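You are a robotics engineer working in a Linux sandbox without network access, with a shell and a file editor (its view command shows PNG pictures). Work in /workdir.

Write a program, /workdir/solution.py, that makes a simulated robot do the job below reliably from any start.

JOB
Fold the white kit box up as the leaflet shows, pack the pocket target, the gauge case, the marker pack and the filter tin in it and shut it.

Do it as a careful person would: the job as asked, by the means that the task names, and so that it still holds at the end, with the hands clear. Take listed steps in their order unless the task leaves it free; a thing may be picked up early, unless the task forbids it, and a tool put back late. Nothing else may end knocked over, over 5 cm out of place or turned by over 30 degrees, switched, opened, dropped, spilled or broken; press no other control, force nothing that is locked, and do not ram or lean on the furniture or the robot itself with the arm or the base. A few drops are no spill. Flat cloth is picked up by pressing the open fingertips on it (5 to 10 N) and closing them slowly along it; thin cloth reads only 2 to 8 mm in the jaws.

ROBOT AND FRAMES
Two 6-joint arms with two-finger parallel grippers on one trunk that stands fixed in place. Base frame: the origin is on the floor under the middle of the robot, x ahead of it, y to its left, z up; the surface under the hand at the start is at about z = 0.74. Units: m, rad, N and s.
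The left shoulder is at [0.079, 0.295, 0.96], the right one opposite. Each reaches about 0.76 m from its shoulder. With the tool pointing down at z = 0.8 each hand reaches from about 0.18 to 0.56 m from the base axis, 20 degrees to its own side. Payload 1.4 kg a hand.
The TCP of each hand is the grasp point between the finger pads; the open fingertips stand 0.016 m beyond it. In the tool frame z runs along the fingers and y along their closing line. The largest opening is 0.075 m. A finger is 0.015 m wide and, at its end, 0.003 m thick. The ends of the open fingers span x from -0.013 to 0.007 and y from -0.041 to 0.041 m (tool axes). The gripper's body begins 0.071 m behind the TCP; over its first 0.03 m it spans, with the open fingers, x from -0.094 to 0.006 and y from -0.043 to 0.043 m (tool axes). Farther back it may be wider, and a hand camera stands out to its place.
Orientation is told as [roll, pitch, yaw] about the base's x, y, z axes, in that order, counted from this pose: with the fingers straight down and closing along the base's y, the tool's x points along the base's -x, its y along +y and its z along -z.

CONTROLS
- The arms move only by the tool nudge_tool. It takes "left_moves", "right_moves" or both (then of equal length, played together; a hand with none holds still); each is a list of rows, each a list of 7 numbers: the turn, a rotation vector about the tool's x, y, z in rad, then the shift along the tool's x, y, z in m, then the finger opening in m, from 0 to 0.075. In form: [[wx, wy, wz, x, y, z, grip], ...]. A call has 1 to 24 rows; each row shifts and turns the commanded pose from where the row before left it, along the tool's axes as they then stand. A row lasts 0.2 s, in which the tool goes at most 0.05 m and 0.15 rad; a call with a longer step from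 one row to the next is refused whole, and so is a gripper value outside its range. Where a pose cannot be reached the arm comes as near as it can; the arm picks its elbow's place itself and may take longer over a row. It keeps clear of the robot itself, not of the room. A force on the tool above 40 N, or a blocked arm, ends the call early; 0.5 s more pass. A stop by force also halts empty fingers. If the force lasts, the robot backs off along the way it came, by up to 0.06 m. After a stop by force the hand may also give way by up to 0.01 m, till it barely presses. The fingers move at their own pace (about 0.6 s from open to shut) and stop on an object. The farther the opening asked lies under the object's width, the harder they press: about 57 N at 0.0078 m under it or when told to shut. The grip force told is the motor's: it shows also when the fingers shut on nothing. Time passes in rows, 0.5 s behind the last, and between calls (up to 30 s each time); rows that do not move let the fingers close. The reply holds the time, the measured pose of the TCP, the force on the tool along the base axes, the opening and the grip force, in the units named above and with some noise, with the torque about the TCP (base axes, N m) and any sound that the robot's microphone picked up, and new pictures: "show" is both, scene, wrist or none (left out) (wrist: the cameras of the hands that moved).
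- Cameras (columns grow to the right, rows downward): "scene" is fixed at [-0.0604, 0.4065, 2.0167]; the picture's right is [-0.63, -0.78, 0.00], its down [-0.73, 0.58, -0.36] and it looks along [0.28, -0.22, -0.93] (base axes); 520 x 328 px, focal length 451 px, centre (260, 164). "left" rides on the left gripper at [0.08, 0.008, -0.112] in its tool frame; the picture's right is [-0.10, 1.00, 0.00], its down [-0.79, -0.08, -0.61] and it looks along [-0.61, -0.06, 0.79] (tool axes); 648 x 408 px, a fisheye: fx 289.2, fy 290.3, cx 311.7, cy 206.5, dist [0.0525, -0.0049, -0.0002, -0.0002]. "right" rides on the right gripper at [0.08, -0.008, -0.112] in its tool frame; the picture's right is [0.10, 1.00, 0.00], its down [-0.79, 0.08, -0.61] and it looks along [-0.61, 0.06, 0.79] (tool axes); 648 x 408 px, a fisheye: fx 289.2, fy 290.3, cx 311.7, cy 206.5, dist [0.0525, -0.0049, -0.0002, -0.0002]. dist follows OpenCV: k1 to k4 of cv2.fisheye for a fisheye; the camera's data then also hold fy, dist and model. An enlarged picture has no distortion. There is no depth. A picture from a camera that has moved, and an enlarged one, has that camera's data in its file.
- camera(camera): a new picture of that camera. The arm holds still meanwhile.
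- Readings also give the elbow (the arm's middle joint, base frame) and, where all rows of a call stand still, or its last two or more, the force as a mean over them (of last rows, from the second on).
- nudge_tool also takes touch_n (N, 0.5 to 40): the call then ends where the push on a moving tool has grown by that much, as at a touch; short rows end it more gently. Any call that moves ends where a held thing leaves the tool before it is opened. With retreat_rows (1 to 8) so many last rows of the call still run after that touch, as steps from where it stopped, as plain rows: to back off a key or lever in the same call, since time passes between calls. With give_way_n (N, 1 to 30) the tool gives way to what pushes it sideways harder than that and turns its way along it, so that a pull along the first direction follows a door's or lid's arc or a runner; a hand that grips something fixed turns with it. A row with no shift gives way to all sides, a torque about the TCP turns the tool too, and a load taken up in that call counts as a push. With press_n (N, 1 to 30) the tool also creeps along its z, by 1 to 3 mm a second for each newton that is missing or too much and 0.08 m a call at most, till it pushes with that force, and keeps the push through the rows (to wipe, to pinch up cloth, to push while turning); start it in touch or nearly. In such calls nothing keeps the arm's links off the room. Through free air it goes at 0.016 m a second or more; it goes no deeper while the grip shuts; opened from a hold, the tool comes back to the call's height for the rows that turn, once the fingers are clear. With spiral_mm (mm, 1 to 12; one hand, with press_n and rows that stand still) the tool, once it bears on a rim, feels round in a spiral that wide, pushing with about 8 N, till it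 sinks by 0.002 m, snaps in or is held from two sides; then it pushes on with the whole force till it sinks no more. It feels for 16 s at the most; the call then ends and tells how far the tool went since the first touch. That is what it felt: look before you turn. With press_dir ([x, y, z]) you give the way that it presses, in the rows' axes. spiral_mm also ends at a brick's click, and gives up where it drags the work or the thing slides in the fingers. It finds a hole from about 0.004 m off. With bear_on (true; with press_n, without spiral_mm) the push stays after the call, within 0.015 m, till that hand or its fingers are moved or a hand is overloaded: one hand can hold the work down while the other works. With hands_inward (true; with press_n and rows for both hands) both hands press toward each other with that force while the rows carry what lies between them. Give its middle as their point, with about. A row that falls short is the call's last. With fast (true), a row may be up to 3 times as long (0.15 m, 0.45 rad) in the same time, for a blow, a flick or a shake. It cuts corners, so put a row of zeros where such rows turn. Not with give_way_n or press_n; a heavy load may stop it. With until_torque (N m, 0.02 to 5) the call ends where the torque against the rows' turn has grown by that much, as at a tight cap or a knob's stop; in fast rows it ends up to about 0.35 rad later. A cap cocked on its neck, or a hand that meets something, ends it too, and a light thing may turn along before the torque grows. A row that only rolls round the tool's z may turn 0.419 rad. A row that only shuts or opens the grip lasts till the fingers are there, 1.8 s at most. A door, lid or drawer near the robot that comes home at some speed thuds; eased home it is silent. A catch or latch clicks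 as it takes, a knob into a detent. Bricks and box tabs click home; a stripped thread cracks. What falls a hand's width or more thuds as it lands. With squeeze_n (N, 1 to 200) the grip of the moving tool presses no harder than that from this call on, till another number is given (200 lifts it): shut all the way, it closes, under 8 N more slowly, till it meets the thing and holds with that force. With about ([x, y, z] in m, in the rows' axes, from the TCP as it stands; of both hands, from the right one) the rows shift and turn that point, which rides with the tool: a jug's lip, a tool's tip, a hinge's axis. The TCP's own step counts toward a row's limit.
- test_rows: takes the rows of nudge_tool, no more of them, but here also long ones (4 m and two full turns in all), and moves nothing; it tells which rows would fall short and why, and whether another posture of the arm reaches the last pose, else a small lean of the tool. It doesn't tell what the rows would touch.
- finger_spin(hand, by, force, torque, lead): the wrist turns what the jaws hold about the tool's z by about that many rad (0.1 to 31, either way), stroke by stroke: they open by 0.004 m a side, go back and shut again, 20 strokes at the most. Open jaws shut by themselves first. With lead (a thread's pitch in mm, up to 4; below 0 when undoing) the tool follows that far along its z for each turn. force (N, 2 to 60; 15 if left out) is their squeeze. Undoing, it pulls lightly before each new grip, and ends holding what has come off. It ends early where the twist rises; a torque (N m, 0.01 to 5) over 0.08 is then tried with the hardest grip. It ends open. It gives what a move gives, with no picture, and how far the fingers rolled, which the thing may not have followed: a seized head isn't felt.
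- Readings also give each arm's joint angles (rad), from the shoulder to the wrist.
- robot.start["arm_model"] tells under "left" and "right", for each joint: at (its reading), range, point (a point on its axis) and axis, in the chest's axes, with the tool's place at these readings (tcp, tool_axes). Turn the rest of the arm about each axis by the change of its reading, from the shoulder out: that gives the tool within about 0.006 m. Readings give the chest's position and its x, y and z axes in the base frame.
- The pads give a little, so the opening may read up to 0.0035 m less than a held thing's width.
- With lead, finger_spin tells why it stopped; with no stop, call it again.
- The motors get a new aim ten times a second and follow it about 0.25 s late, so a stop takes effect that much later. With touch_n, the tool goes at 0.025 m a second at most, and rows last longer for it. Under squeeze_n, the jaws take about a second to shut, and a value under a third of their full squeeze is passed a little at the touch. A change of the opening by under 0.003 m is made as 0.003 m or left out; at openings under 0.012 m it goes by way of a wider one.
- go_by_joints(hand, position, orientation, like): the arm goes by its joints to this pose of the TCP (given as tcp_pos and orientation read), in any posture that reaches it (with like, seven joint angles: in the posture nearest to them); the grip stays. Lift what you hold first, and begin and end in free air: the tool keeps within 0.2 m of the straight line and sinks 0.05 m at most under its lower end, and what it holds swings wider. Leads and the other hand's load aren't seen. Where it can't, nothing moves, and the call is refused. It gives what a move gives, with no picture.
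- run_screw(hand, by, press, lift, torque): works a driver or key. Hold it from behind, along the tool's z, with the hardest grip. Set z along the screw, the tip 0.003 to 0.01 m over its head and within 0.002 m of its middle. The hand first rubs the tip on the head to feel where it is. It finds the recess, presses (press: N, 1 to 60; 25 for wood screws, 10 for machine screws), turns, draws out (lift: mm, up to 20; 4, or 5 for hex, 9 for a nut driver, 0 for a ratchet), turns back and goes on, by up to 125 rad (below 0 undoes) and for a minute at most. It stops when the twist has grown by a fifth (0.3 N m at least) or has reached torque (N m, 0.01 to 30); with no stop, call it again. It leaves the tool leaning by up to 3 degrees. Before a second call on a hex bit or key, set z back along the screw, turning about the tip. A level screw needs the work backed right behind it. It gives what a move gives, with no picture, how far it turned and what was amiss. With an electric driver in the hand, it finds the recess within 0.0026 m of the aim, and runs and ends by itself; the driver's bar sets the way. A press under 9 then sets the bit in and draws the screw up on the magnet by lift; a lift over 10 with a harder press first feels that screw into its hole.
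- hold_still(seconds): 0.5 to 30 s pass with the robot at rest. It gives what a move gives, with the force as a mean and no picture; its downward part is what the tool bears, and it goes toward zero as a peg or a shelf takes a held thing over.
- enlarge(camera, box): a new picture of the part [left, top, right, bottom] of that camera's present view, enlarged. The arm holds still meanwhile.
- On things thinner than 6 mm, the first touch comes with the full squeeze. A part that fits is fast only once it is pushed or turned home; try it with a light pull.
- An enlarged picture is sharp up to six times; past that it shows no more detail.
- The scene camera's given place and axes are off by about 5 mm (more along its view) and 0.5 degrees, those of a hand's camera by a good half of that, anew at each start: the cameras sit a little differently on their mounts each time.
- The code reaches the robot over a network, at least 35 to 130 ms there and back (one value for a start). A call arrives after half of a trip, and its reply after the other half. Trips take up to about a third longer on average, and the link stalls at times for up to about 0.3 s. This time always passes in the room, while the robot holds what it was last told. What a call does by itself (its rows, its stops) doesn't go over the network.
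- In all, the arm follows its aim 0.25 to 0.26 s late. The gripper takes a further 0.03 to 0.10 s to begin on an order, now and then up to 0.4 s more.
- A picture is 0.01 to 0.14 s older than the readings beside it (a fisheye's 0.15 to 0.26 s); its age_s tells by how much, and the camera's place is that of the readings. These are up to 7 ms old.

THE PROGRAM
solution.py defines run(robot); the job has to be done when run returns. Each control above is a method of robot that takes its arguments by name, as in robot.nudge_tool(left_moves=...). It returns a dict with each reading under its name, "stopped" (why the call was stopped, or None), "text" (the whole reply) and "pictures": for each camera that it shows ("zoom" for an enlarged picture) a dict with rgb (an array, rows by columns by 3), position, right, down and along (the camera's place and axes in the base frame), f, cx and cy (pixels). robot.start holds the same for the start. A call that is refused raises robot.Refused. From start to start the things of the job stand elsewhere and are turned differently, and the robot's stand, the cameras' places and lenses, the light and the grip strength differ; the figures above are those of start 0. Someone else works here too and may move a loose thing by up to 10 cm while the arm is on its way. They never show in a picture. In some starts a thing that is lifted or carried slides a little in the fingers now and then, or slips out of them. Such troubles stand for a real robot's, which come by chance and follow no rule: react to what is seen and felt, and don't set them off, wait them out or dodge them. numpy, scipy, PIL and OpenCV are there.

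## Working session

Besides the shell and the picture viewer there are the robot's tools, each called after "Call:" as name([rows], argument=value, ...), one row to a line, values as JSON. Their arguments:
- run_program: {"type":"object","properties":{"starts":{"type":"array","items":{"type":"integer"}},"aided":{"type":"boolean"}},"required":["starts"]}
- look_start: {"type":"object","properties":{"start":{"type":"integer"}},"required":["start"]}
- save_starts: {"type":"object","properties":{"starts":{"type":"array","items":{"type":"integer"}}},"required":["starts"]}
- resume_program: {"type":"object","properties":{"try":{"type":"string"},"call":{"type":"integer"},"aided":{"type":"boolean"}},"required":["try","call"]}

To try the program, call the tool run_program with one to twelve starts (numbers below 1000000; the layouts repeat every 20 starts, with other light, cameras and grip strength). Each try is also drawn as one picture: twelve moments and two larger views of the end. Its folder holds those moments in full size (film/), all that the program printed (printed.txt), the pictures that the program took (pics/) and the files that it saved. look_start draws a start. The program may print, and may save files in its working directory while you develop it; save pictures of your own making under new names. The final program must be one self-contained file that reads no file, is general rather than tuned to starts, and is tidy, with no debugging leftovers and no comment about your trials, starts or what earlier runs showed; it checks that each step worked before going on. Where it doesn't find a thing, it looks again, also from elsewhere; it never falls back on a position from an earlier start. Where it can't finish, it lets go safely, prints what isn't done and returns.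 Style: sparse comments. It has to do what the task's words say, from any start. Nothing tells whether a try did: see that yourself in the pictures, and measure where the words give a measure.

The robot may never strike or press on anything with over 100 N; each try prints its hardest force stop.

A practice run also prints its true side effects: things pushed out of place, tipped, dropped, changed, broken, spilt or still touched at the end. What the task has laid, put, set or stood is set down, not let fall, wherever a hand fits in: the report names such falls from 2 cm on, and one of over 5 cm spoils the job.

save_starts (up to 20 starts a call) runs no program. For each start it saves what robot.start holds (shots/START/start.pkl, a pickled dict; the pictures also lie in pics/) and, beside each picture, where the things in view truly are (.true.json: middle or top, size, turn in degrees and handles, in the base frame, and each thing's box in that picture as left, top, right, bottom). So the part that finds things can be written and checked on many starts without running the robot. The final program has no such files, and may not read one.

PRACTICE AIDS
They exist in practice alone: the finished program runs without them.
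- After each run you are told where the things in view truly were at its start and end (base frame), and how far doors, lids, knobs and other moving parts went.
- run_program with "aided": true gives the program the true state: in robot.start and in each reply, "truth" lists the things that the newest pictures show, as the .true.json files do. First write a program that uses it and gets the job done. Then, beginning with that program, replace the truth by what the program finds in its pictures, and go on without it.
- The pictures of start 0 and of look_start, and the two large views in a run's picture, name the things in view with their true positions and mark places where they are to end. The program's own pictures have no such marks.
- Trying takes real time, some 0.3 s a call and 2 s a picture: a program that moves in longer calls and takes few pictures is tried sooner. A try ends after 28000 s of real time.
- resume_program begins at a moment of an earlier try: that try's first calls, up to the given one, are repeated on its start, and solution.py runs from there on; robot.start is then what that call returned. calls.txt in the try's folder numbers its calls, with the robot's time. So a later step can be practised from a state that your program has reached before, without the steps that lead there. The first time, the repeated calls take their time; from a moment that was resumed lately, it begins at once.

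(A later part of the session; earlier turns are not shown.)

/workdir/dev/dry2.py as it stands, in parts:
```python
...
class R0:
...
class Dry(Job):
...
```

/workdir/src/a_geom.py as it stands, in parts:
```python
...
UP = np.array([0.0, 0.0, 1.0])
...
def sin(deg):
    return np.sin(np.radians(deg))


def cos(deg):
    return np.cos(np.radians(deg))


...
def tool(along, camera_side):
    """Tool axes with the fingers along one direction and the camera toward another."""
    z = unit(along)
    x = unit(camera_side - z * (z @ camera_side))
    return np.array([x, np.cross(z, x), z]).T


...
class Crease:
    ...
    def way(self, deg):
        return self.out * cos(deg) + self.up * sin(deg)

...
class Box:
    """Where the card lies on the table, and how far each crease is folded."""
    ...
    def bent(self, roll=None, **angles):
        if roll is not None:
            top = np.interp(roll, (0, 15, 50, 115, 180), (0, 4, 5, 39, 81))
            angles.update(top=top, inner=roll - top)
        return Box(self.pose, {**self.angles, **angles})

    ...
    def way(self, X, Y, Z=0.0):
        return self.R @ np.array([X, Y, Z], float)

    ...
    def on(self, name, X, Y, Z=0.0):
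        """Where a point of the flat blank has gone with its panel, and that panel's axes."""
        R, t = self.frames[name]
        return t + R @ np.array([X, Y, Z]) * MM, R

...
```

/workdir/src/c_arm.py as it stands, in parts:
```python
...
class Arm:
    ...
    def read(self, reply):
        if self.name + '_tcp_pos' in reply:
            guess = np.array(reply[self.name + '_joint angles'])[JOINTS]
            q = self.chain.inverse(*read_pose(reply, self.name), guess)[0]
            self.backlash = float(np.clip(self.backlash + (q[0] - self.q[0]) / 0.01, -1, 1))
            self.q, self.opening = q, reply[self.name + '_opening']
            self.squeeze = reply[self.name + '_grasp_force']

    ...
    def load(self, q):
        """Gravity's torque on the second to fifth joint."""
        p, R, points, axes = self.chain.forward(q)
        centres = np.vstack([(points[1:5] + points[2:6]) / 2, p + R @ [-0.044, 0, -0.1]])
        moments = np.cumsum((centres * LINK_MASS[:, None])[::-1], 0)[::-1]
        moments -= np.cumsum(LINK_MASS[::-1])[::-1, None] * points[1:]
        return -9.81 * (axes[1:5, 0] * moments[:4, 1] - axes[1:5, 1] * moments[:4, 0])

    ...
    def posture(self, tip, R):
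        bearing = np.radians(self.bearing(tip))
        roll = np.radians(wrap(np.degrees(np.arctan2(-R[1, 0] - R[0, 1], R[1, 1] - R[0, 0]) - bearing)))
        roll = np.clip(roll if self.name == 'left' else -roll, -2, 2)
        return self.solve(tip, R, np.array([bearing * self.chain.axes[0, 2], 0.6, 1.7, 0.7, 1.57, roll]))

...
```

```bash
cd /workdir/src; cat d_fold.py
```

```text
# ---------------------------------------------------------------- single folds

class Folder(Motion):
    """The left hand's ways of bending a crease. Card springs back by nearly half, so they overbend."""

    def __init__(self, robot):
        super().__init__(robot)
        self.box, self.room, self.setbacks = Box([0.4, 0.2, 180]), None, 0

    def room_at(self, points):
        """How far the mat is free round these points; below zero, how far they lie over something."""
        return map_coordinates(self.room, (points[:, :2] - GROUND[0, 0, :2]).T / CELL, order=1, mode='nearest')

    def fits(self, pose):
        """Whether the hand reaches a pose with its body clear of things that rise as steeply as the leaflet."""
        corners = pose[0] + np.array(list(product((-0.094, 0.006), (-0.043, 0.043), [-0.085]))) @ pose[1].T
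        return (self.room_at(corners) + (corners[:, 2] - TABLE) * 0.57).min() > 0.01 and self.left.reaches(pose)

    def lever_poses(self, box, name, edge, side):
        c, first = box.crease(name, edge), max(0.0, box[name])
        inset = min(0.02, 0.068 - c.width)
        pivot = c.point - c.out * inset + UP * HALF
        depth = (c.edge(first) - pivot) @ c.way(90 - np.degrees(2 * HALF / (c.width + inset)))

        def pose(deg, gap=0.0, down=0.0, inward=0.0, above=0.0):
            span = c.edge(deg) - pivot
            tilt = np.degrees(np.arctan2(span @ UP, span @ c.out) - np.arcsin(depth / norm(span)))
            width = np.sqrt(span @ span - depth ** 2)
            middle = pivot + c.way(tilt) * (width + max(0, gap)) / 2 + UP * above
            force = -UP * down - c.out * inward
            torque = (np.cross(pivot - middle, force) * min(1, 0.8 + (deg - first) / 15)
                      + c.axis * 0.3 * min(1, (deg - first) / 19))
            return middle, tool(-c.way(tilt + 90), side), np.clip(width + gap, 0, OPEN), wrench(force, torque)

        return pose, first, most(lambda deg: self.left.reaches(pose(deg + 6)), 18, 48)

    def lever(self, name, edge, side):
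        """Stand one fingertip inside a crease, clamp the other on the flat panel's edge and tip the hand over."""
        arm, (pose, first, last) = self.left, self.lever_poses(self.box, name, edge, side)
        down = max(19, 25 - 3 * self.setbacks)
        self.swing(arm, *pose(first, above=0.07)[:2], grip=pose(first, 0.006)[2])
        self.line(arm, [pose(first, 0.006, above=0.004)], rest=1, squeeze_n=19)
        self.line(arm, [pose(first, 0.006, 2)] * 2 + [pose(first, 0.006, 12, 1), pose(first, 0.006, down, 6)], rest=1)
        p, R, _, push = pose(first, 0, down, 6)
        self.line(arm, [(p, R, 0, push)], grip=0, rest=4)
        self.line(arm, [pose(deg, -1, down, 6) for deg in np.linspace(first, last, 7)[1:]], turn=0.14, loose=True)
        (p, R), grip = arm.tip(), arm.opening + 0.01
        self.line(arm, [(p, R, arm.grip, arm.push * 0.55)], loose=True)
        p = p + R[:, 1] * np.sign(R[2, 1]) * 0.005
        self.line(arm, [(p, R, grip, -UP * 8), (p, R, grip, -UP * 2)], grip=grip, squeeze_n=200, loose=True)
        self.line(arm, [(p - R[:, 2] * 0.02 + UP * 0.01, R), (p + UP * 0.07, tool(-UP, side))], step=0.03)

    def take(self, name, edge, side, depth=0.014):
        """Close the fingers over a half-raised panel, rising with it; gives the pinch's distance from the crease."""
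        arm, c, first = self.left, self.box.crease(name, edge), min(80, self.box[name])

        def pose(deg, hand, gap, down=3.0, out=0.0, above=0.0):
            start = min(depth, ((c.edge(first) - c.point) @ UP - 0.0035 * cos(hand)) / sin(hand))
            bite = start + (depth - start) * min(1, (deg - first) / 30)
            width = (bite * sin(hand - deg) + 0.003) / cos(hand - deg)
            grip = np.clip(width + gap, 0.012, OPEN) * (width + gap > 0.007)  # narrow openings are not kept to
            p = c.edge(deg) - c.way(hand) * (bite - above) + c.out * out - c.way(hand - 90) * min(OPEN, width + max(0, gap)) / 2
            torque = c.axis * 0.3 * min(1, (deg - first) / max(20, first))
            return p, tool(-c.way(hand), side), grip, wrench(-UP * down, torque)

        held = 90 - most(lambda lean: all(self.fits(pose(first, 88 - lean, 0.02, 5, 0.008, above)) for above in (0, 0.05)),
                         0, np.clip(55 - first, 0, 25))
        p, R, grip, _ = pose(first, held, 0.02, 0, 0.008, 0.05)
        self.swing(arm, p, R, grip=grip)
        self.line(arm, [pose(first, held, 0.02, 0, 0.008, 0.002)], rest=1, squeeze_n=200)
        self.line(arm, [pose(first, held, 0.01, 2, 0.003), pose(first, held, 0.004), pose(first, held, 0),
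                        pose(first, held, -0.003), pose(first + 3, held, -0.006)], rest=2, loose=True)
        self.line(arm, [pose(deg, held, -0.007) for deg in np.linspace(first + 3, held, 9)[1:]]
                  + [pose(deg, deg, -0.004) for deg in np.linspace(held, 90, 4)[1:]], rest=2, loose=True)
        if arm.squeeze < 35:
            self.set_grip(arm, 0, rest=3, loose=True)
        if not 0.001 < arm.opening < 0.005:
            self.let_go(arm)
            return None
        off = arm.tip()[0] - c.point
        self.box = self.box.moved(self.box.pose + c.out * (off @ c.out))
        return max(off @ UP, c.width - 0.017)

    def let_go(self, arm, grip=0.05):
        p, R = arm.aim()
        self.line(arm, [(p, R, grip)], grip=grip, rest=1, loose=True)
        self.line(arm, [(p + UP * 0.05, R)])

    def carry(self, path, torque=np.zeros(3)):
        """Take the pinched card through poses (x, y, yaw, lift)."""
        arm, box = self.left, self.box
        p, R = arm.aim()
        p, R, torque = (p - box.at(0, 0)) @ box.R, box.R.T @ R, torque @ box.R
        a, waypoints = np.r_[box.pose, 0.0], []
        for b in np.array(path):
            b[2] = a[2] + wrap(b[2] - a[2])
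            for f in np.linspace(0, 1, int(abs(b[2] - a[2]) / 4) + 2)[1:]:
                x, y, yaw, lift = a + f * (b - a)
                Q = about(UP, yaw)
                waypoints.append((np.r_[x, y, TABLE + lift] + Q @ p, Q @ R, 0, wrench(UP * 0, Q @ torque)))
            a = b
        self.line(arm, waypoints, turn=0.11, rest=2)
        p, *more = waypoints[-1]
        self.line(arm, [(p + (p - arm.tip()[0]) * [1, 1, 0], *more)], rest=1)
        self.line(arm, [(arm.tip()[0] * [1, 1, 0] + p * UP, *more)])
        self.box = box.moved(a[:3])

    def overfold(self, name, edge, side, r, last):
        """Turn the pinched panel over by the wrist."""
        arm, c = self.left, self.box.crease(name, edge)

        def pose(deg, torque=0.3):
            return c.point + c.way(deg) * r, tool(-c.way(deg), side), 0, wrench(-UP * 3, c.axis * torque)

        last = most(lambda deg: arm.reaches(pose(deg + 6)), 90, last)
        self.line(arm, [pose(deg) for deg in np.linspace(90, last, 7)[1:]], step=0.006, rest=3)
        self.line(arm, [pose(deg, 0.3 * (deg - 80) / (last - 80)) for deg in np.linspace(last, 90, 5)[1:]], turn=0.13)
        self.let_go(arm)

    def flatten(self, name, edge, side, r, weight, seconds=0, last=152):
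        """Turn the pinched panel over, then roll onto the outer fingertip and press it down."""
        arm, c = self.left, self.box.crease(name, edge)

        def pose(deg, hand, newtons=0.0, torque=0.0, gap=-0.01):
            width = (c.width - r) * sin(deg - hand) + 0.003 * cos(deg - hand)
            finger = -c.way(hand + 90) * width / 2
            force = newtons * (c.way(deg + 90) - c.way(deg) * np.interp(deg, (115, 135, 150), (0.75, 0.6, 0.4)))
            return (c.point + r * c.way(deg) - HALF * c.way(deg + 90) - finger, tool(-c.way(hand), side),
                    max(0, width + gap), wrench(force, c.axis * torque + np.cross(finger, force)))

        turn = most(lambda deg: arm.reaches(pose(deg + 5, deg + 5)), 100, 138)
        self.line(arm, [pose(90 + f * (turn - 90), 90 + f * (turn - 90), 8 * f, 0.3 * (1 - f))
                        for f in np.linspace(0, 1, 7)[1:]], step=0.007, turn=0.14, rest=1)
        for part in np.split(np.linspace(0, 1, 9)[1:], 2):
            self.line(arm, [pose(turn + (last - turn) * min(1, f * 1.4), turn + (100 - turn) * f ** 1.5,
                                 9 + (weight - 9) * f * f, 0, -0.003 + 0.012 * f) for f in part],
                      step=0.005, rest=2, loose=True)
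        if seconds:
            self.wait(seconds)
        self.line(arm, [pose(last - 10, 95, 8, 0, 0.01), pose(120, 95, 3, 0, 0.02), pose(95, 95, 0, 0, 0.03)],
                  step=0.008, loose=True)
        p, R = arm.aim()
        self.line(arm, [(p + UP * 0.04, R)])

    def crush(self, name, edge, side, last):
        """Set the shut fingertips on a standing panel's edge, draw it over and press it down."""
        arm, c, first, R = self.left, self.box.crease(name, edge), self.box[name], tool(-UP, side)

        def pose(deg, down, above=0.0, share=1.0):
            p = (c.point + c.width * c.way(deg) + UP * (HALF * abs(cos(deg)) + above)
                 + c.out * MM * np.clip((deg - 90) / 60, 0, 1))
            torque = min(0.3, 0.005 * (deg - first)) * share
            inward = np.clip((torque + down * c.width * cos(deg)) / (c.width * sin(deg)), 0, 0.6 * down)
            return p, R, 0, -UP * down - c.out * inward

        self.swing(arm, *pose(first, 0, 0.04)[:2], grip=0)
        self.line(arm, [pose(first, 0, 0.004)], rest=1)
        self.line(arm, [pose(first, 2), pose(first + 3, 5)], rest=1)
        self.line(arm, [pose(deg, np.interp(deg, (90, 120, 140), (6, 8, 12)))
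                        for deg in np.linspace(first + 3, 140, 9)[1:]], step=0.005, rest=2)
        for down in (20, 26, 30, 30, 30):
            deg = 180 - np.degrees(np.arcsin(np.clip(((arm.tip()[0] - c.point) @ UP - 0.0013) / c.width, 0, 1)))
            if deg > last:
                break
            self.line(arm, [pose(deg + 1, down)], step=0.005, rest=10)
        self.line(arm, [pose(deg, 12), pose(140, 7, 0, 0.7), pose(120, 5, 0, 0.4), pose(100, 3, 0, 0.1),
                        pose(92, 0, 0, 0)], step=0.006)
        self.line(arm, [(arm.aim()[0] + UP * 0.04, R)])

    def swing_ear(self, name, last, seconds, depth=0.014):
        """Take an ear by its faces and swing it about its upright crease."""
        arm, box = self.left, self.box
        side, end = 1 if name[-1] == 'R' else -1, -1 if name[0] == 'f' else 1
        corner, first, wall = box.at(side * 91.5, end * 83.2, 1.5), box[name], box['side' + name[-1]]

        def turned(leaning, deg):
            return about(box.way(0, -side), leaning - 90) @ about(UP, side * end * deg)

        def pose(deg, leaning, grip=0.0, torque=0.0, above=0.001):
            Q, R = turned(leaning, deg), turned(stand, max(deg, least)) @ tool(-UP, box.way(0, -side * end))
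            top = corner + Q @ (box.way(0, end) * 0.039 + UP * 0.0456)
            p = top + (R[:, 2] - Q @ UP / cos(leaning - stand)) * depth / 2 - R[:, 2] * above
            return p, R, grip, wrench(UP * 0, UP * side * end * torque)

        for least, stand in [(a, b) for a in (-90, -15, 0, 15, 30) for b in np.linspace(min(wall, 90), 90, 4)]:
            if arm.reaches(pose(first, wall, above=0.06)) and arm.reaches(pose(first, wall)):
                break
        grip = 0.045 if first < 60 else 0.025
        self.swing(arm, *pose(first, wall, above=0.06)[:2], grip=grip)
        self.line(arm, [pose(first, wall, grip, above=0)], rest=1)
        held = max(first, least) + 5
        self.line(arm, [pose(first, wall, 0.025, above=0), pose(held + 10, wall, 0.02, above=0),
                        pose(held + 3, (wall + stand) / 2, 0.008, above=0), pose(held, stand)],
                  step=0.008, rest=2, loose=True)
        self.line(arm, [pose(deg, stand, 0, 0.08 * np.sign(last - held)) for deg in np.linspace(held, last, 16)[1:]],
                  turn=0.14, rest=3)
        self.wait(seconds)
        self.line(arm, [pose(deg, stand) for deg in np.linspace(last, 88, 6)[1:]], turn=0.14)
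        self.let_go(arm, 0.03)

    def raise_front(self, X, r):
        """Pull the front wall up by the pinched inner wall."""
        box = self.box

        def pose(front, total, inward, down, torque):
            p, R = box.bent(front=front, top=(total - front) / 2, inner=(total - front) / 2).on('inner', X, -139 - r / MM)
            return p, tool(R[:, 1], box.way(1, 0)), 0, wrench(box.way(0, inward, -down), box.way(-torque, 0))

        for stage in ((0, 100, 5, 2, 0.35), (15, 115, 7, 2, 0.35), (35, 132, 7, 2, 0.3), (60, 145, 6, 2, 0.1)):
            self.line(self.left, [pose(*stage)], step=0.006)
        self.line(self.left, [pose(88, 146, 6, 2, 0)], step=0.006, rest=8)
        self.line(self.left, [pose(70, 125, 3, 1, 0), pose(50, 95, 0, 0, 0)], step=0.008)
        self.let_go(self.left)

    def roll_in(self, X=55):
        """Push the inner wall over and down with one fingertip, then clamp the double wall."""
        arm, box = self.left, self.box
        front, roll = box['front'], box['roll']

        def pose(front, total, tilt, grip, inward, down, gap=0.0):
            top = np.interp(total, (50, 130, 180), (0, 15, 90))
            p, _ = box.bent(front=front, top=top, inner=total - top).on('inner', X, -179.5, -3.5 - gap)
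            finger, force = box.way(0, cos(tilt), sin(tilt)) * grip / 2, box.way(0, inward, -down)
            return (p - finger, tool(box.way(0, sin(tilt), -cos(tilt)), box.way(1, 0)), grip,
                    wrench(force, np.cross(finger, force)))

        def behind(front, tilt):
            p, _ = box.bent(front=front).on('front', X, -124, -2.5)
            R = tool(box.way(0, sin(tilt), -cos(tilt)), box.way(1, 0))
            return p + box.way(0, cos(tilt), sin(tilt)) * 0.032, R, 0.064, box.way(0, 2, 0)

        if front > 70:
            self.swing(arm, box.at(X, -83.2, 100), tool(-UP, box.way(1, 0)), grip=0.05)
        elif roll > 85:  # the inner wall would come down on the ears, so the other finger raises the front wall first
            p, R, grip, _ = behind(front - 15, 30)
            self.swing(arm, p - R[:, 2] * 0.06, R, grip=grip)
            self.line(arm, [(p, R), behind(max(front, 70), 25), behind(90, 20)], step=0.008, rest=2)
            front = 90
        else:
            p, R, grip, _ = pose(front, roll, 20, 0.05, 0, 0, 10)
            self.swing(arm, p + UP * 0.04, R, grip=grip)
            self.line(arm, [(p, R)], rest=1)
        stages = ((front + 8, roll + 8, 20, 0.05, 1.5, 1), (70, roll + 12, 20, 0.05, 2, 3), (86, roll + 22, 20, 0.05, 1, 6),
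                  (88, 90, 15, 0.05, -1, 9), (88, 110, 10, 0.05, -2.5, 11), (88, 130, 5, 0.045, -4, 11),
                  (88, 145, 0, 0.04, -5, 9))
        for f, total, *rest in stages[7 if box['front'] > 70 else 4 if roll > 85 else 0:]:
            front, roll = max(front, f), max(roll, total)
            self.line(arm, [pose(front, min(roll, 145), *rest)], step=0.006, rest=1)
        for grip, Z, down in ((0.03, 26, 8), (0.022, 25, 6), (0.014, 24, 6), (0, 23, 6)):
            self.line(arm, [(box.at(X, -83.2, Z), tool(-UP, box.way(1, 0)), grip, -UP * down)],
                      step=0.003, rest=3, loose=True)

    def seat_tabs(self, X=58):
        """With the fingers round the double wall, lean the hand on its top till the tabs click."""
        arm, box = self.left, self.box

        def pose(lean, down, grip, Z=17):
            return (box.at(X, -83.2, Z), tool(box.way(sin(lean), 0, -cos(lean)), box.way(1, 0)), grip,
                    wrench(-UP * down, np.cross(box.way(-0.13, 0), -UP * down)))

        self.line(arm, [pose(0, 0, 0.01), pose(21, 0, 0.01)], step=0.004, grip=0.01, rest=2, loose=True)
        again = ((8, 0.006), (8, 0.0095), (27, 0.0095), (32, 0.0095), (32, 0.013))
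        for down, grip in ((15, 0.01), (25, 0.01), (30, 0.01), (30, 0.0135)) + again * 3:
            self.line(arm, [pose(22, down, grip)], step=0.004, grip=grip, rest=2, loose=True)
            if self.heard.count('click') > 1:
                break
        self.line(arm, [pose(22, 30, 0.014)] * 3 + [pose(22, 0, 0.014), pose(10, 0, 0.03), pose(0, 0, 0.04),
                                                    pose(0, 0, 0.04, 80)], grip=0.014, loose=True)

    def lift_lid(self, last=96):
        """Pinch the lid's flap and swing lid and back wall up about the back crease."""
        arm, box = self.left, self.box

        def pose(back, flap, grip=0.0, torque=0.0, pull=0.0, above=0.0):
            p, R = box.bent(back=back, lid=0, flap=flap).on('flap', 0, 321.7 + above)
            force = box.way(0, -sin(back), cos(back)) * torque / 0.21 + box.way(0, cos(back), sin(back)) * pull
            return p, about(R[:, 2], 32) @ tool(-R[:, 1], box.way(-1, 0)), grip, force

        first, flap = box['back'], np.clip(box['flap'], 45, 80)
        self.swing(arm, *pose(first, flap, above=55)[:2], grip=0.035)
        self.line(arm, [pose(first, flap, 0.035), pose(first, flap + 5, 0.012)], rest=1)
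        self.line(arm, [pose(first, flap + 5)], grip=0, rest=3)
        self.line(arm, [pose(deg, 80 - 55 * deg / last, 0, 0.2, 4) for deg in np.linspace(first, last, 13)], rest=1)
        self.wait(8)
        self.line(arm, [pose(deg, 80 - 55 * deg / last) for deg in np.linspace(last, last * 0.55, 4)[1:]], rest=1)
        p, R = arm.aim()
        self.line(arm, [(p, R, 0.05)], grip=0.05, rest=1)
        self.line(arm, [(p - R[:, 2] * 0.04, R)])
        self.box = box.bent(back=45, flap=50)
```

```bash
cd /workdir/src; cat c_arm.py
```

```text
# ---------------------------------------------------------------- the arms

JOINTS = [0, 1, 3, 4, 5, 6]
TIP = np.array([0, 0, 0.0143])
OPEN = 0.075
STAND_FRONT = 0.184
STIFFNESS = np.array([80.0, 80, 80, 10, 10, 10])
LINK_MASS = np.array([1.4, 1.0, 0.45, 0.4, 0.65])
USUAL_LOAD = np.array([7.5, 4.5, 0.6, 0])
NO_PUSH = np.zeros(6)
# Spread of an arm's errors: joint zeros, sag, backlash, camera shift and turn, stand tilt and shift.
ERROR_SPREAD = np.r_[[0.05] * 6, 0.004, 0.006, 0.012, 0.02, 0.003, [0.003] * 3, [0.006] * 3,
                     0.012, 0.012, 0.015, 0.015, 0.008]


def wrench(force, torque=(0, 0, 0)):
    return np.r_[force, torque]


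def read_pose(reply, hand):
    R = Rotation.from_euler('xyz', reply[hand + '_orientation']).as_matrix() @ DOWN
    return np.array(reply[hand + '_tcp_pos'], float), R


class Chain:
    """An arm's nominal kinematics."""

    def __init__(self, start, hand):
        model = start['arm_model'][hand]
        C, origin = np.array(start['chest axes'], float).T, np.array(start['chest position'], float)
        self.zero = np.array(model['at'])[JOINTS]
        self.low, self.high = np.array(model['range'])[JOINTS].T
        self.points = np.array(model['point'])[JOINTS] @ C.T + origin
        self.axes = np.array([unit(a) for a in np.array(model['axis'])[JOINTS] @ C.T])
        self.p = C @ np.array(model['tcp']) + origin
        self.R = Rotation.from_matrix(C @ np.array(model['tool_axes']).T).as_matrix()
        self.generators = [(skew(a), skew(a) @ skew(a)) for a in self.axes]

    def forward(self, q):
        """The TCP's pose, and a point and the direction of each joint's axis."""
        R, t, points, axes = np.eye(3), np.zeros(3), [], []
        for point, axis, (K, KK), d in zip(self.points, self.axes, self.generators, q - self.zero):
            points.append(R @ point + t)
            axes.append(R @ axis)
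            Q = np.eye(3) + np.sin(d) * K + (1 - np.cos(d)) * KK
            t, R = t + R @ (point - Q @ point), R @ Q
        return R @ self.p + t, R @ self.R, np.array(points), np.array(axes)

    def inverse(self, p, R, q, beyond=0.0):
        for _ in range(40):
            at, axes_now, points, axes = self.forward(q)
            miss = np.r_[p - at, 0.2 * rotvec(R @ axes_now.T)]
            if miss @ miss < 1e-9:
                break
            J = np.vstack([np.cross(axes, at - points).T, 0.2 * axes.T])
            d = J.T @ np.linalg.solve(J @ J.T + 1e-4 * np.eye(6), miss)
            q = np.clip(q + d * min(1, 0.4 / np.abs(d).max()), self.low - beyond, self.high + beyond)
        return q, norm(miss)


class Arm:
    """One soft arm: its readings, its command, and a model of where its fingertips truly are."""

    def __init__(self, start, name):
        self.name, self.chain = name, Chain(start, name)
        self.base = self.chain.points[0]
        self.errors = np.zeros(len(ERROR_SPREAD))
        self.q, self.backlash = np.array(start[name + '_joint angles'])[JOINTS], 0.0
        self.read(start)
        self.rebase()
        self.command, self.grip, self.adrift = read_pose(start, name), self.opening, False
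        (p, R), (eye, axes) = self.command, camera_pose(start['pictures'][name])
        self.mount = R.T @ (eye - p), R.T @ axes

    def read(self, reply):
        if self.name + '_tcp_pos' in reply:
            guess = np.array(reply[self.name + '_joint angles'])[JOINTS]
            q = self.chain.inverse(*read_pose(reply, self.name), guess)[0]
            self.backlash = float(np.clip(self.backlash + (q[0] - self.q[0]) / 0.01, -1, 1))
            self.q, self.opening = q, reply[self.name + '_opening']
            self.squeeze = reply[self.name + '_grasp_force']

    def rebase(self):
        self.goal, self.asked, self.lead, self.push = self.q, self.q, np.zeros(6), NO_PUSH

    def load(self, q):
        """Gravity's torque on the second to fifth joint."""
        p, R, points, axes = self.chain.forward(q)
        centres = np.vstack([(points[1:5] + points[2:6]) / 2, p + R @ [-0.044, 0, -0.1]])
        moments = np.cumsum((centres * LINK_MASS[:, None])[::-1], 0)[::-1]
        moments -= np.cumsum(LINK_MASS[::-1])[::-1, None] * points[1:]
        return -9.81 * (axes[1:5, 0] * moments[:4, 1] - axes[1:5, 1] * moments[:4, 0])

    def state(self, q=None):
        return (self.q, self.load(self.q), self.backlash) if q is None else (q, self.load(q), 0.0)

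    def joint_errors(self, state, errors):
        _, load, backlash = state
        return errors[:6] + np.r_[errors[10] * backlash, errors[6:10] * (load - USUAL_LOAD), 0]

    def true_pose(self, state, errors):
        p, R = self.chain.forward(state[0] + self.joint_errors(state, errors))[:2]
        K = skew([errors[17], errors[18], 0])
        Q = np.eye(3) + K + K @ K / 2
        return self.base + Q @ (p - self.base) + errors[19:22], Q @ R

    def camera(self, state, errors):
        p, R = self.true_pose(state, errors)
        return p + R @ (self.mount[0] + errors[11:14]), R @ matrix(errors[14:17]) @ self.mount[1]

    def tip(self):
        """Where the middle of the fingertips is."""
        p, R = self.true_pose(self.state(), self.errors)
        return p + R @ TIP, R

    def aim(self):
        """Where it was last sent."""
        p, R = self.true_pose(self.state(self.goal), self.errors)
        return p + R @ TIP, R

    def solve(self, tip, R, q):
        """Joint readings near q at which the fingertips truly have this pose, and how far that falls short."""
        Q = matrix([-self.errors[17], -self.errors[18], 0])
        p = self.base + Q @ (tip - R @ TIP - self.base - self.errors[19:22])
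        offset = self.joint_errors(self.state(q), self.errors)
        true, miss = self.chain.inverse(p, Q @ R, q + offset, beyond=0.3)
        q = true - self.joint_errors(self.state(true - offset), self.errors)
        over = np.maximum(0, np.maximum(self.chain.low + 0.03 - q, q - self.chain.high + 0.03)).sum()
        return q, miss + 0.2 * (over + max(0, 0.42 - q[2]))

    def posture(self, tip, R):
        bearing = np.radians(self.bearing(tip))
        roll = np.radians(wrap(np.degrees(np.arctan2(-R[1, 0] - R[0, 1], R[1, 1] - R[0, 0]) - bearing)))
        roll = np.clip(roll if self.name == 'left' else -roll, -2, 2)
        return self.solve(tip, R, np.array([bearing * self.chain.axes[0, 2], 0.6, 1.7, 0.7, 1.57, roll]))

    def bearing(self, p):
        return np.degrees(np.arctan2(p[1] - self.base[1], p[0] - self.base[0]))

    def reaches(self, pose):
        """Whether the arm gets there, and its command stays clear of the robot's stand."""
        q, miss = self.posture(*pose[:2])
        p, R = self.chain.forward(q + self.give(q, np.r_[pose[3], NO_PUSH] if len(pose) > 3 else NO_PUSH))[:2]
        body, camera = p + R @ TIP - R[:, 2] * 0.1, p + R @ self.mount[0]
        return (miss < 0.0005 and (body[0] - 0.043 * abs(R[0, 1]) > STAND_FRONT or body[2] > 0.95)
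                and (camera[0] > STAND_FRONT + 0.01 or camera[2] > 0.878))

    def outward(self, p):
        return unit((p - self.base) * [1, 1, 0])

    def facing(self, p, lean=0.0, spin=0.0, sway=0.0):
        """Tool axes at p, leaning back toward this arm's own stand."""
        return (about(UP, self.bearing(p)) @ about([0, 1, 0], -lean) @ about([1, 0, 0], sway)
                @ about(UP, spin) @ DOWN)

    def upright(self, p, lean=0.0, spin=0.0):
        """The steepest such tool that reaches p with room to spare."""
        spare = p + 0.03 * (self.outward(p) + UP)
        for lean in np.arange(lean, 56, 5.0):
            if self.reaches((spare, self.facing(p, lean, spin))):
                return self.facing(p, lean, spin)
        raise Fault(f'the {self.name} hand cannot reach {np.round(p, 3)}')

    def plan(self, waypoints, step=0.02, turn=0.1, grip=None, rest=0):
        """Rows (joints, grip, push) along straight lines through waypoints (tip, axes[, grip[, push]])."""
        (p0, R0), g0, F0 = self.aim(), self.grip if grip is None else grip, self.push
        q, rows = self.goal, []
        for p, R, *more in waypoints:
            g, F = more[0] if more else g0, np.r_[more[1], NO_PUSH][:6] if len(more) > 1 else NO_PUSH
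            w = rotvec(R @ R0.T)
            n = int(max(norm(p - p0) / step, norm(w) / turn, norm((F - F0)[:3]) / 5) - 1e-6) + 1
            for f in np.arange(1, n + 1) / n:
                q, miss = self.solve(p0 + f * (p - p0), matrix(f * w) @ R0, q)
                if miss > 0.002:
                    raise Fault(f'the {self.name} hand cannot reach {np.round(p, 3)}')
                rows.append((q, g0 + f * (g - g0), F0 + f * (F - F0)))
            p0, R0, g0, F0 = p, R, g, F
        return rows + rows[-1:] * rest

    def friction(self, q):
        """How far each joint trails its command."""
        load = np.abs(self.load(q))
        return np.array([0.0039, 0.0031 + 0.00138 * load[0], 0.0031 + 0.00125 * load[1], 0.0105, 0.009, 0.0075])

    def give(self, q, push):
        """How far the joints yield to a push of the fingertips."""
        p, R, points, axes = self.chain.forward(q)
        give = (np.cross(axes, p + R @ TIP - points) @ push[:3] + axes @ push[3:6]) / STIFFNESS
        return give * min(1, 0.1 / max(norm(give @ np.cross(axes, p - points)), 1e-9))

    def orders(self, rows):
        """What to ask of the joints so that they keep to the rows despite their friction and give."""
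        orders, before, lead = [], self.goal, self.lead
        for q, grip, push in rows:
            lead, before = np.clip(lead + (q - before) / 0.0007, -1, 1), q
            asked = np.clip(q + lead * self.friction(q) + self.give(q, push),
                            self.chain.low + 0.005, self.chain.high - 0.005)
            orders.append((asked, q, lead, push, grip))
        return orders

    def moves(self, orders):
        """The rows of nudge_tool for these orders, and the commanded pose that they end in."""
        (p0, R0), moves = self.command, []
        for asked, *_, grip in orders:
            p, R = self.chain.forward(asked)[:2]
            w, d = rotvec(R0.T @ R), R0.T @ (p - p0)
            k = min(1, 0.148 / max(norm(w), 1e-9), 0.049 / max(norm(d), 1e-9))
            p0, R0 = p0 + R0 @ d * k, R0 @ matrix(w * k)
            moves.append([float(v) for v in (*w * k, *d * k, np.clip(grip, 0, OPEN))])
        return moves, (p0, R0)


def calibrate(arm, shots, pose, fixed):
    """Fit an arm's errors, and unless fixed the blank's pose, to camera poses seen on the flat blank."""
    def misses(x):
        at = pose if fixed else x[-3:]
        R, origin = about(UP, at[2]), np.r_[at[:2], TABLE]
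        out = [x[:-3], (x[-3:] - pose) * fixed]
        for state, eye, axes, weight in shots:
            p, Q = arm.camera(state, x[:-3] * ERROR_SPREAD)
            out.append(weight @ np.r_[R.T @ (p - origin) - eye, rotvec(R.T @ Q @ axes.T)])
        return np.concatenate(out)

    scale = np.r_[np.ones(len(ERROR_SPREAD)), 0.02, 0.02, 3]
    x = least_squares(misses, np.r_[arm.errors / ERROR_SPREAD, pose], x_scale=scale,
                      loss='soft_l1', f_scale=2, max_nfev=15).x
    arm.errors = x[:-3] * ERROR_SPREAD
    return x[-3:]


class Motion:
    """Moves the fingertips along planned lines."""

    def __init__(self, robot):
        self.robot, self.reply, self.heard = robot, robot.start, ''
        self.left, self.right = self.arms = Arm(robot.start, 'left'), Arm(robot.start, 'right')

    def call(self, control, **arguments):
        try:
            self.reply = getattr(self.robot, control)(**arguments)
        except self.robot.Refused as refusal:
            raise Fault(str(refusal))
        self.heard += str(self.reply.get('heard') or '')
        for arm in self.arms:
            arm.read(self.reply)
        return self.reply

    def play(self, plans, loose=False, show=None, **options):
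        """Run planned rows; with loose, go on where the fingers lose their hold."""
        n, i = max(map(len, plans.values())), 0
        orders = {arm: arm.orders(rows + rows[-1:] * (n - len(rows))) for arm, rows in plans.items()}
        while i < n:
            for arm in self.arms:
                if arm not in orders and arm.adrift and arm.push.any():  # a stop drops the other hand's push
                    orders[arm] = [(arm.asked, arm.goal, arm.lead, arm.push, arm.grip)] * n
            sent = {arm: arm.moves(orders[arm][i:i + 24]) for arm in orders}
            pictures = {'show': show} if show and i + 24 >= n else {}
            reply = self.call('nudge_tool', **{arm.name + '_moves': sent[arm][0] for arm in sent},
                              **options, **pictures)
            trouble = reply['stopped'] or next((t for t in reply['text'].split('\n') if 'out of reach' in t), None)
            for arm in sent:
                arm.command = sent[arm][1]
                arm.asked, arm.goal, arm.lead, arm.push, arm.grip = orders[arm][i:i + 24][-1]
            for arm in self.arms:
                if reply['stopped'] or trouble and arm in plans:
                    arm.command, arm.adrift = read_pose(reply, arm.name), True
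                if trouble and arm in plans:
                    arm.rebase()
            if not trouble:
                i += 24
            elif loose and 'left the tool' in trouble:
                row = re.search(r'row (\d+)', trouble)
                i += max(1, int(row[1]) - 1) if row else 24
            else:
                raise Fault(trouble)

    def line(self, arm, waypoints, step=0.02, turn=0.1, grip=None, rest=0, **options):
        self.play({arm: arm.plan(waypoints, step, turn, grip, rest)}, **options)

    def swing(self, arm, tip, R, grip=None, rest=0, **options):
        """Go by the joints through free air. Rows only add up, so work starts from an absolute command."""
        if arm.adrift or 'show' not in options:
            p, Q = arm.command
            self.call('go_by_joints', hand=arm.name, position=p.tolist(),
                      orientation=Rotation.from_matrix(Q @ DOWN).as_euler('xyz').tolist())
            arm.adrift = False
        q0, (q1, miss) = arm.goal, arm.posture(tip, R)
        if miss > 0.002:
            raise Fault(f'the {arm.name} hand cannot reach {np.round(tip, 3)}')
        path = [arm.chain.forward(q0 + f * (q1 - q0)) for f in np.linspace(0, 1, 9)]
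        n = 1 + int(8 * max(max(norm(a[0] - b[0]) / 0.04, norm(rotvec(a[1] @ b[1].T)) / 0.135)
                            for a, b in zip(path, path[1:])))
        rows = [(q0 + f * (q1 - q0), arm.grip if grip is None else grip, NO_PUSH) for f in np.arange(1, n + 1) / n]
        self.play({arm: rows + rows[-1:] * rest}, **options)

    def set_grip(self, arm, grip, rest=2, **options):
        self.line(arm, [(*arm.aim(), grip, arm.push)], grip=grip, rest=rest, **options)

    def rise(self, arm, height=0.11):
        """Ease off and draw back along the fingers."""
        p, R = arm.tip()[0], arm.aim()[1]
        if arm.push.any():
            self.line(arm, [(p, R, arm.grip, UP * min(0, arm.push[2]) / 2)], loose=True)
        top = p + UP * 0.012 - R[:, 2] / max(0.5, -R[2, 2]) * max(0, TABLE + height - p[2])
        ways = [(top - d * arm.outward(p), R) for d in (0, 0.03, -0.03, 0.06, 0.1)]
        self.line(arm, [(p + UP * 0.012, R), next(filter(arm.reaches, ways), ways[0])], step=0.03, loose=True)

    def press(self, arm, p, R, force):
        """Stand the shut fingertips on a point and keep pressing."""
        self.swing(arm, p + UP * 0.09, R, grip=0)
        p = p + UP * 0.006 * norm(R[:2, 2])
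        self.line(arm, [(p + UP * 0.004, R), (p, R, 0, -UP * 3), (p, R, 0, -UP * force)], step=0.015)

    def wait(self, seconds):
        self.call('hold_still', seconds=seconds)
```

```bash
cd /workdir/dev; cat dry2.py; cat mk2.py; cat br.py
```

```text
# dry run: perfect arms, scripted card; finds reach faults
import os,sys,glob,pickle,json,traceback
for f in sorted(glob.glob('/workdir/src/*.py')): exec(compile(open(f).read(),f,'exec'))
np.set_printoptions(suppress=True,precision=3)
TRAY=[(.345,-.122),(.395,-.122),(.495,-.172),(.445,-.224),(.445,-.222),(.445,-.172),(.495,-.222),(.395,-.122),(.395,-.172),(.395,-.222),(.445,-.322),(.445,-.272),(.345,-.272),(.395,-.272),(.395,-.272),(.445,-.272),(.395,-.272),(.395,-.322),(.345,-.222),(.345,-.322)]
class R0:
    Refused=KeyError
class Dry(Job):
    n=0; pics=0; w=0
    def call(s,control,**k):
        s.n+=1; s.pics+='show' in k; s.reply=dict(stopped=None,text='',time_s=s.n,pictures={}); return s.reply
    def play(s,plans,**k):
        Job.play(s,plans,**k)
        for a in plans:
            a.q=a.goal; a.opening=max(a.grip,.002 if a is s.left else s.w)
            for q,g,F in plans[a]:
                p,R=a.true_pose(a.state(q),a.errors); p=p+R@TIP
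                for m in (0,):
                    body=p-R[:,2]*.1
                    if body[2]<.95 and body[0]-.043*abs(R[0,1])+min(0,F[2])*MM*.7<STAND_FRONT-.003: s.note('BODY',a.name,np.round(p,3)); break
    def swing(s,arm,*a,**k):
        q0=arm.goal; Job.swing(s,arm,*a,**k); q1=arm.goal
        C=np.concatenate([s.box.rim()[0]]+[t+FACES[n]@R[:,:2].T for n,(R,t) in s.box.frames.items()]); ds=[]
        for f in np.linspace(0,1,15):
            p,R=arm.true_pose(arm.state(q0+f*(q1-q0)),arm.errors); g=arm.grip/2
            H=np.array([(x,y,z) for x,y,z in [(0,g,.014),(0,-g,.014),(0,g,-.02),(0,-g,-.02),(0,g,-.05),(0,-g,-.05)]+[(x,y,-.075) for x in(-.094,-.05,.006) for y in(-.043,0,.043)]+[(.08,0,-.1),(.1,0,-.11)]])@R.T+p
            ds.append(np.linalg.norm(H[:,None]-C,axis=-1).min())
        if min(ds)<float(os.environ.get('CLR',.02)): s.note('NEAR',arm.name,np.round(np.array(ds)[[0,np.argmin(ds),-1]]*1e3))
    def note(s,*a):
        w='.'.join(f.name for f in traceback.extract_stack()[3:-2] if f.name not in('repeat','line','play','<module>','go'))
        if (a[0],w) not in s.seen: s.seen.add((a[0],w)); print('   ',*a,w)
    def recover(s,f):
        print('    FAULT',f,[x.name for x in traceback.extract_tb(f.__traceback__)][1:4],np.round(s.box.pose,3)); s.faults+=1
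        if s.faults>1: raise Unfinished('faults')
        Job.recover(s,f)
    def view(s,arm,tip=None,R=None,grip=OPEN):
        if tip is not None: s.swing(arm,tip,R,grip=grip,rest=1,show='wrist')
    def views(s,*a,**k):
        v=Job.views(s,*a,**k)
        if len(v)<2: s.note('VIEWS',len(v))
        return v
    def estimate(s,*a,**k): return s.box
    def find(s,arm,places,seen): s.view(arm,np.r_[places[0],.96],arm.upright(np.r_[places[0],.96])); return [0]
    def learn(s,view,shots,spans): shots.append(0); return True
    def map_table(s,v):
        x,y=GROUND[...,0],GROUND[...,1]; t=s.tray
        free=~((abs(x-t[0])<.115)&(abs(y-t[1])<.085))&~((x>t[0]+.175-.122*(y-t[1]-.51))&(y>t[1]+.1)&(y<t[1]+.515))
        s.table_edge=t[0]-.19; s.room=(distance_transform_edt(free)-distance_transform_edt(~free))*CELL
    def spy(s,v,name): return s.goods.get(name)
    def plan_pick(s,g): r=Job.plan_pick(s,g); s.w=r[2]; s.note('lean',g.name[:4],round(np.degrees(np.arccos(-r[0][1][2,2])))) if os.environ.get('V') else 0; s.seen.clear(); return r
    def set(s,**k): s.box=s.box.bent(**k)
    def jog(s,d=.006,a=1.5): s.box=s.box.moved(s.box.pose+s.rng.normal(size=3)*[d,d,a])
    def lever(s,n,*a): Job.lever(s,n,*a); s.set(**{'inner' if n=='roll' else n:14}); s.jog(.003)
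    def flatten(s,n,e,*a):
        Job.flatten(s,n,e,*a); s.set(**{n:78}); s.box=s.box.moved(s.box.pose-s.box.crease(n,e).out*.03*('side' in n)); s.jog()
    def crush(s,n,*a): Job.crush(s,n,*a); s.set(**{n:92,'fear'+n[-1]:-38,'bear'+n[-1]:-38} if 'side' in n else {n:96})
    def carry(s,*a): Job.carry(s,*a); s.jog(.003,1)
    def swing_ear(s,n,*a): Job.swing_ear(s,n,*a); s.set(**{n:88})
    def raise_front(s,*a): Job.raise_front(s,*a); s.set(front=48,top=20,inner=35)
    def seat_tabs(s,*a): Job.seat_tabs(s,*a); s.set(front=90,top=82,inner=98); s.heard='click click'
    def overfold(s,n,*a): Job.overfold(s,n,*a); s.set(**{n:66})
    def lift_lid(s): Job.lift_lid(s); s.set(back=40,lid=8,flap=50)
    def tuck_flap(s): Job.tuck_flap(s); s.set(back=88,lid=94,flap=85)
def go(n,upto):
    r=R0(); r.start=pickle.load(open(f'/workdir/shots/{n}/start.pkl','rb')); s=Dry(r); s.rng=np.random.default_rng(n); s.seen=set(); s.faults=0
    T={}
    for f in glob.glob(f'/workdir/shots/{n}/**/*.true.json',recursive=True):
        t=json.load(open(f)); T.update({x['name']:x for x in (t if isinstance(t,list) else t['things'])})
    b=T['white kit box']; s.box=Box([*b['centre'][:2],b['yaw']]); s.tray=np.r_[TRAY[n],.744]
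    s.goods={k:Good(k,s.tray+[x*.052,y*.038,0],0) for k,(x,y) in zip(GOODS,((-1,1),(-1,-1),(1,1),(1,-1)))}
    for a in s.arms: a.errors[:6]=s.rng.normal(size=6)*[.01,.02,.02,.04,.04,.04]
    print(n,end=' ')
    try:
        for st in Job.STEPS:
            getattr(s,st.__name__)()
            if st.__name__ in('sides','turn_round'): pass
            if st.__name__==upto: break
        print('ok',s.n,s.pics,end='; ')
    except (Fault,Unfinished) as e: print('    FAILED',repr(e),[x.name for x in traceback.extract_tb(e.__traceback__)][1:5])
if __name__=='__main__':
    for n in sys.argv[2:]: go(int(n),sys.argv[1])
# mk2.py [final] [truth=1] [upto=step] [from=run:step] [exp=file]
import sys,glob,base64,re
A=dict((a.split('=')+[1])[:2] for a in sys.argv[1:]); src='\n\n'.join(open(f).read() for f in sorted(glob.glob('/workdir/src/*.py')))
if 'final' not in A:
    if 'from' in A:
        run,step=A.pop('from').split(':'); d=glob.glob(f'/workdir/runs/{run}*')[0]; A['after']=step
        A['state']=base64.b64encode(open(f'{d}/state_{step}.pkl','rb').read()).decode()
        print(d.split('/')[-1],re.findall(f'== saved {step} at call (\\d+)',open(d+'/say.txt').read()))
    src+=open('/workdir/dev/ov.py').read()+(open(f'/workdir/dev/{A["exp"]}.py').read() if 'exp' in A else '')+f'\nCFG={A!r}\n'
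open('/workdir/solution.py','w').write(src); compile(src,'s','exec')
# brief: one compact line per step for the last N runs
import sys,glob,re,time
print(time.strftime('%T'))
D=sorted(glob.glob('/workdir/runs/*'),key=lambda d:int(d.split('/')[-1][:3]))
D=[d for d in D if d.split('/')[-1].startswith(tuple(sys.argv[1].split(',')))]
for d in D:
    print('##',d.split('/')[-1]); line=''
    try: T=open(d+'/say.txt').read().split('\n')
    except Exception: print('no log'); continue
    last=None
    for t in T:
        m=re.match(r'  (\d+) \w+\.(lever|take|flatten|crush|carry|swing_ear|raise_front|roll_in|seat_tabs|overfold|lift_lid|lower_lid|bring_near)\b',t)
        if m and m[2]!=last: line+=' '+m[2][:4]; last=m[2]
        if t.startswith('  ') and 'click' in t: line+=' CLICK@'+t.split()[0]
        if t.startswith('  ') and re.search('thud|crack',t): line+=' THUD@'+t.split()[0]
        if t.startswith('look'):
            last=None; m=re.match(r'look (\d+) \S+ \[(.*?)\] (.*?) ?[\d.]+s(?: ERR \[(.*?)\] ?(.*))?',t)
            if not m: line+=' {'+t+'}'; continue
            A=' '.join(a for a in m[3].split() if not re.match(r'[fb]ear.=-|top|front=8',a)); bad=''
            if m[4]:
                e=[abs(float(x)) for x in m[4].split()]; bad=('['+m[4]+']' if max(e[:2])>3 or e[2]>1.5 else '')+' '.join(a for a in m[5].split() if abs(int(re.search(r"[+-]\d+",a)[0]))>5 and not re.match("top|inner[+-].$|flap",a))
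            if A or bad: line+=f' {m[1]}:{A}'+(f'<<{bad}>>' if bad else '')+';'
        elif t.startswith('spy'):
            m=re.search(r'ERR \[(.*?)\] (\S+)',t)
            if 'None' in t: line+=f' {t[4:]};'
            elif m and (max(abs(float(x)) for x in m[1].split())>5 or abs(float(m[2]))>6 and 'filter' not in t): line+=f' {t[4:14]}{m[0]};'
        elif t.startswith('=='): print(f'  {t.split()[2]}@{t.split()[5]}',line); line=''
        elif t.startswith('edge'): line+=t
        elif t.startswith('END ok'): print('  END ok',' '.join(a for a in t.split()[2:] if not 87<=int(a.split('=')[1])<=92))
        elif t and not t.startswith('  '): line+='\n     '+re.sub(r'\(the readings.*?\)|; the commanded pose is now the measured one','',t)[:230]+'\n    '
    if line.strip(): print('  ',line)
```

```bash
cd /workdir/dev; cat > t40.py <<'E'
import sys
sys.argv=['x']
exec(open('dry2.py').read().split("if __name__")[0])
r=R0(); r.start=pickle.load(open('/workdir/shots/18/start.pkl','rb')); s=Dry(r); arm=s.left
print(arm.chain.low,arm.chain.high)
for x in (.375,.40,.43):
  for y in (.32,.36,.40,.43,.45):
    box=Box([x,y,180]); out=[]
    for tilt in (0,10,20,30):
        p,_=box.bent(front=48,top=0,inner=55).on('inner',55,-179.5,-13.5); p=p-box.way(0,cos(tilt),sin(tilt))*.025+UP*.04
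        R=tool(box.way(0,sin(tilt),-cos(tilt)),box.way(1,0)); q,m=arm.posture(p,R); out.append((round(m,4),np.round(q,2) if tilt==20 else ''))
    print(x,y,[o[0] for o in out],out[2][1])
E
./py t40.py; grep -h -i -A3 leaflet /workdir/shots/18/*.true.json /workdir/shots/18/*/*.true.json 2>/dev/null | head -20; ls /workdir/shots/18 /workdir/shots/18/pics
```

```text
[-2.583 -1.536  0.035 -1.536  0.035 -2.059] [3.019 2.059 3.054 1.536 3.107 2.059]
0.375 0.32 [np.float64(0.0), np.float64(0.0), np.float64(0.0), np.float64(0.0)] [-0.65  0.57  1.59  1.2   1.3  -0.68]
0.375 0.36 [np.float64(0.0), np.float64(0.0), np.float64(0.0), np.float64(0.0)] [-0.73  0.67  1.43  1.28  1.31 -0.76]
0.375 0.4 [np.float64(0.0), np.float64(0.0), np.float64(0.0), np.float64(0.0162)] [-0.8   0.79  1.22  1.39  1.33 -0.83]
0.375 0.43 [np.float64(0.0), np.float64(0.0), np.float64(0.0), np.float64(0.0465)] [-0.85  0.9   1.02  1.48  1.34 -0.88]
0.375 0.45 [np.float64(0.0), np.float64(0.0), np.float64(0.0124), np.float64(0.1338)] [-0.87  1.    0.85  1.57  1.35 -0.9 ]
0.4 0.32 [np.float64(0.0), np.float64(0.0), np.float64(0.0), np.float64(0.0)] [-0.62  0.64  1.47  1.23  1.29 -0.65]
0.4 0.36 [np.float64(0.0), np.float64(0.0), np.float64(0.0), np.float64(0.0)] [-0.69  0.75  1.3   1.33  1.3  -0.72]
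0.4 0.4 [np.float64(0.0), np.float64(0.0), np.float64(0.0), np.float64(0.0313)] [-0.76  0.87  1.07  1.44  1.32 -0.79]
0.4 0.43 [np.float64(0.0), np.float64(0.0), np.float64(0.0104), np.float64(0.1253)] [-0.81  1.    0.84  1.56  1.33 -0.84]
0.4 0.45 [np.float64(0.0), np.float64(0.0), np.float64(0.0341), np.float64(0.1374)] [-0.83  1.12  0.61  1.68  1.34 -0.87]
0.43 0.32 [np.float64(0.0), np.float64(0.0), np.float64(0.0), np.float64(0.0)] [-0.58  0.74  1.31  1.29  1.28 -0.6 ]
0.43 0.36 [np.float64(0.0), np.float64(0.0), np.float64(0.0), np.float64(0.015)] [-0.65  0.85  1.12  1.39  1.3  -0.68]
0.43 0.4 [np.float64(0.0), np.float64(0.0), np.float64(0.0056), np.float64(0.0773)] [-0.72  1.    0.85  1.53  1.31 -0.75]
0.43 0.43 [np.float64(0.0), np.float64(0.0), np.float64(0.0444), np.float64(0.1437)] [-0.76  1.19  0.47  1.73  1.32 -0.79]
0.43 0.45 [np.float64(0.0), np.float64(0.001), np.float64(0.1382), np.float64(0.1588)] [-0.79  1.37  0.12  1.84  1.33 -0.82]
/workdir/shots/18:
pics
start.pkl

/workdir/shots/18/pics:
000_left.json
000_left.png
000_left.true.json
000_right.json
000_right.png
000_right.true.json
000_scene.json
000_scene.png
000_scene.true.json
```

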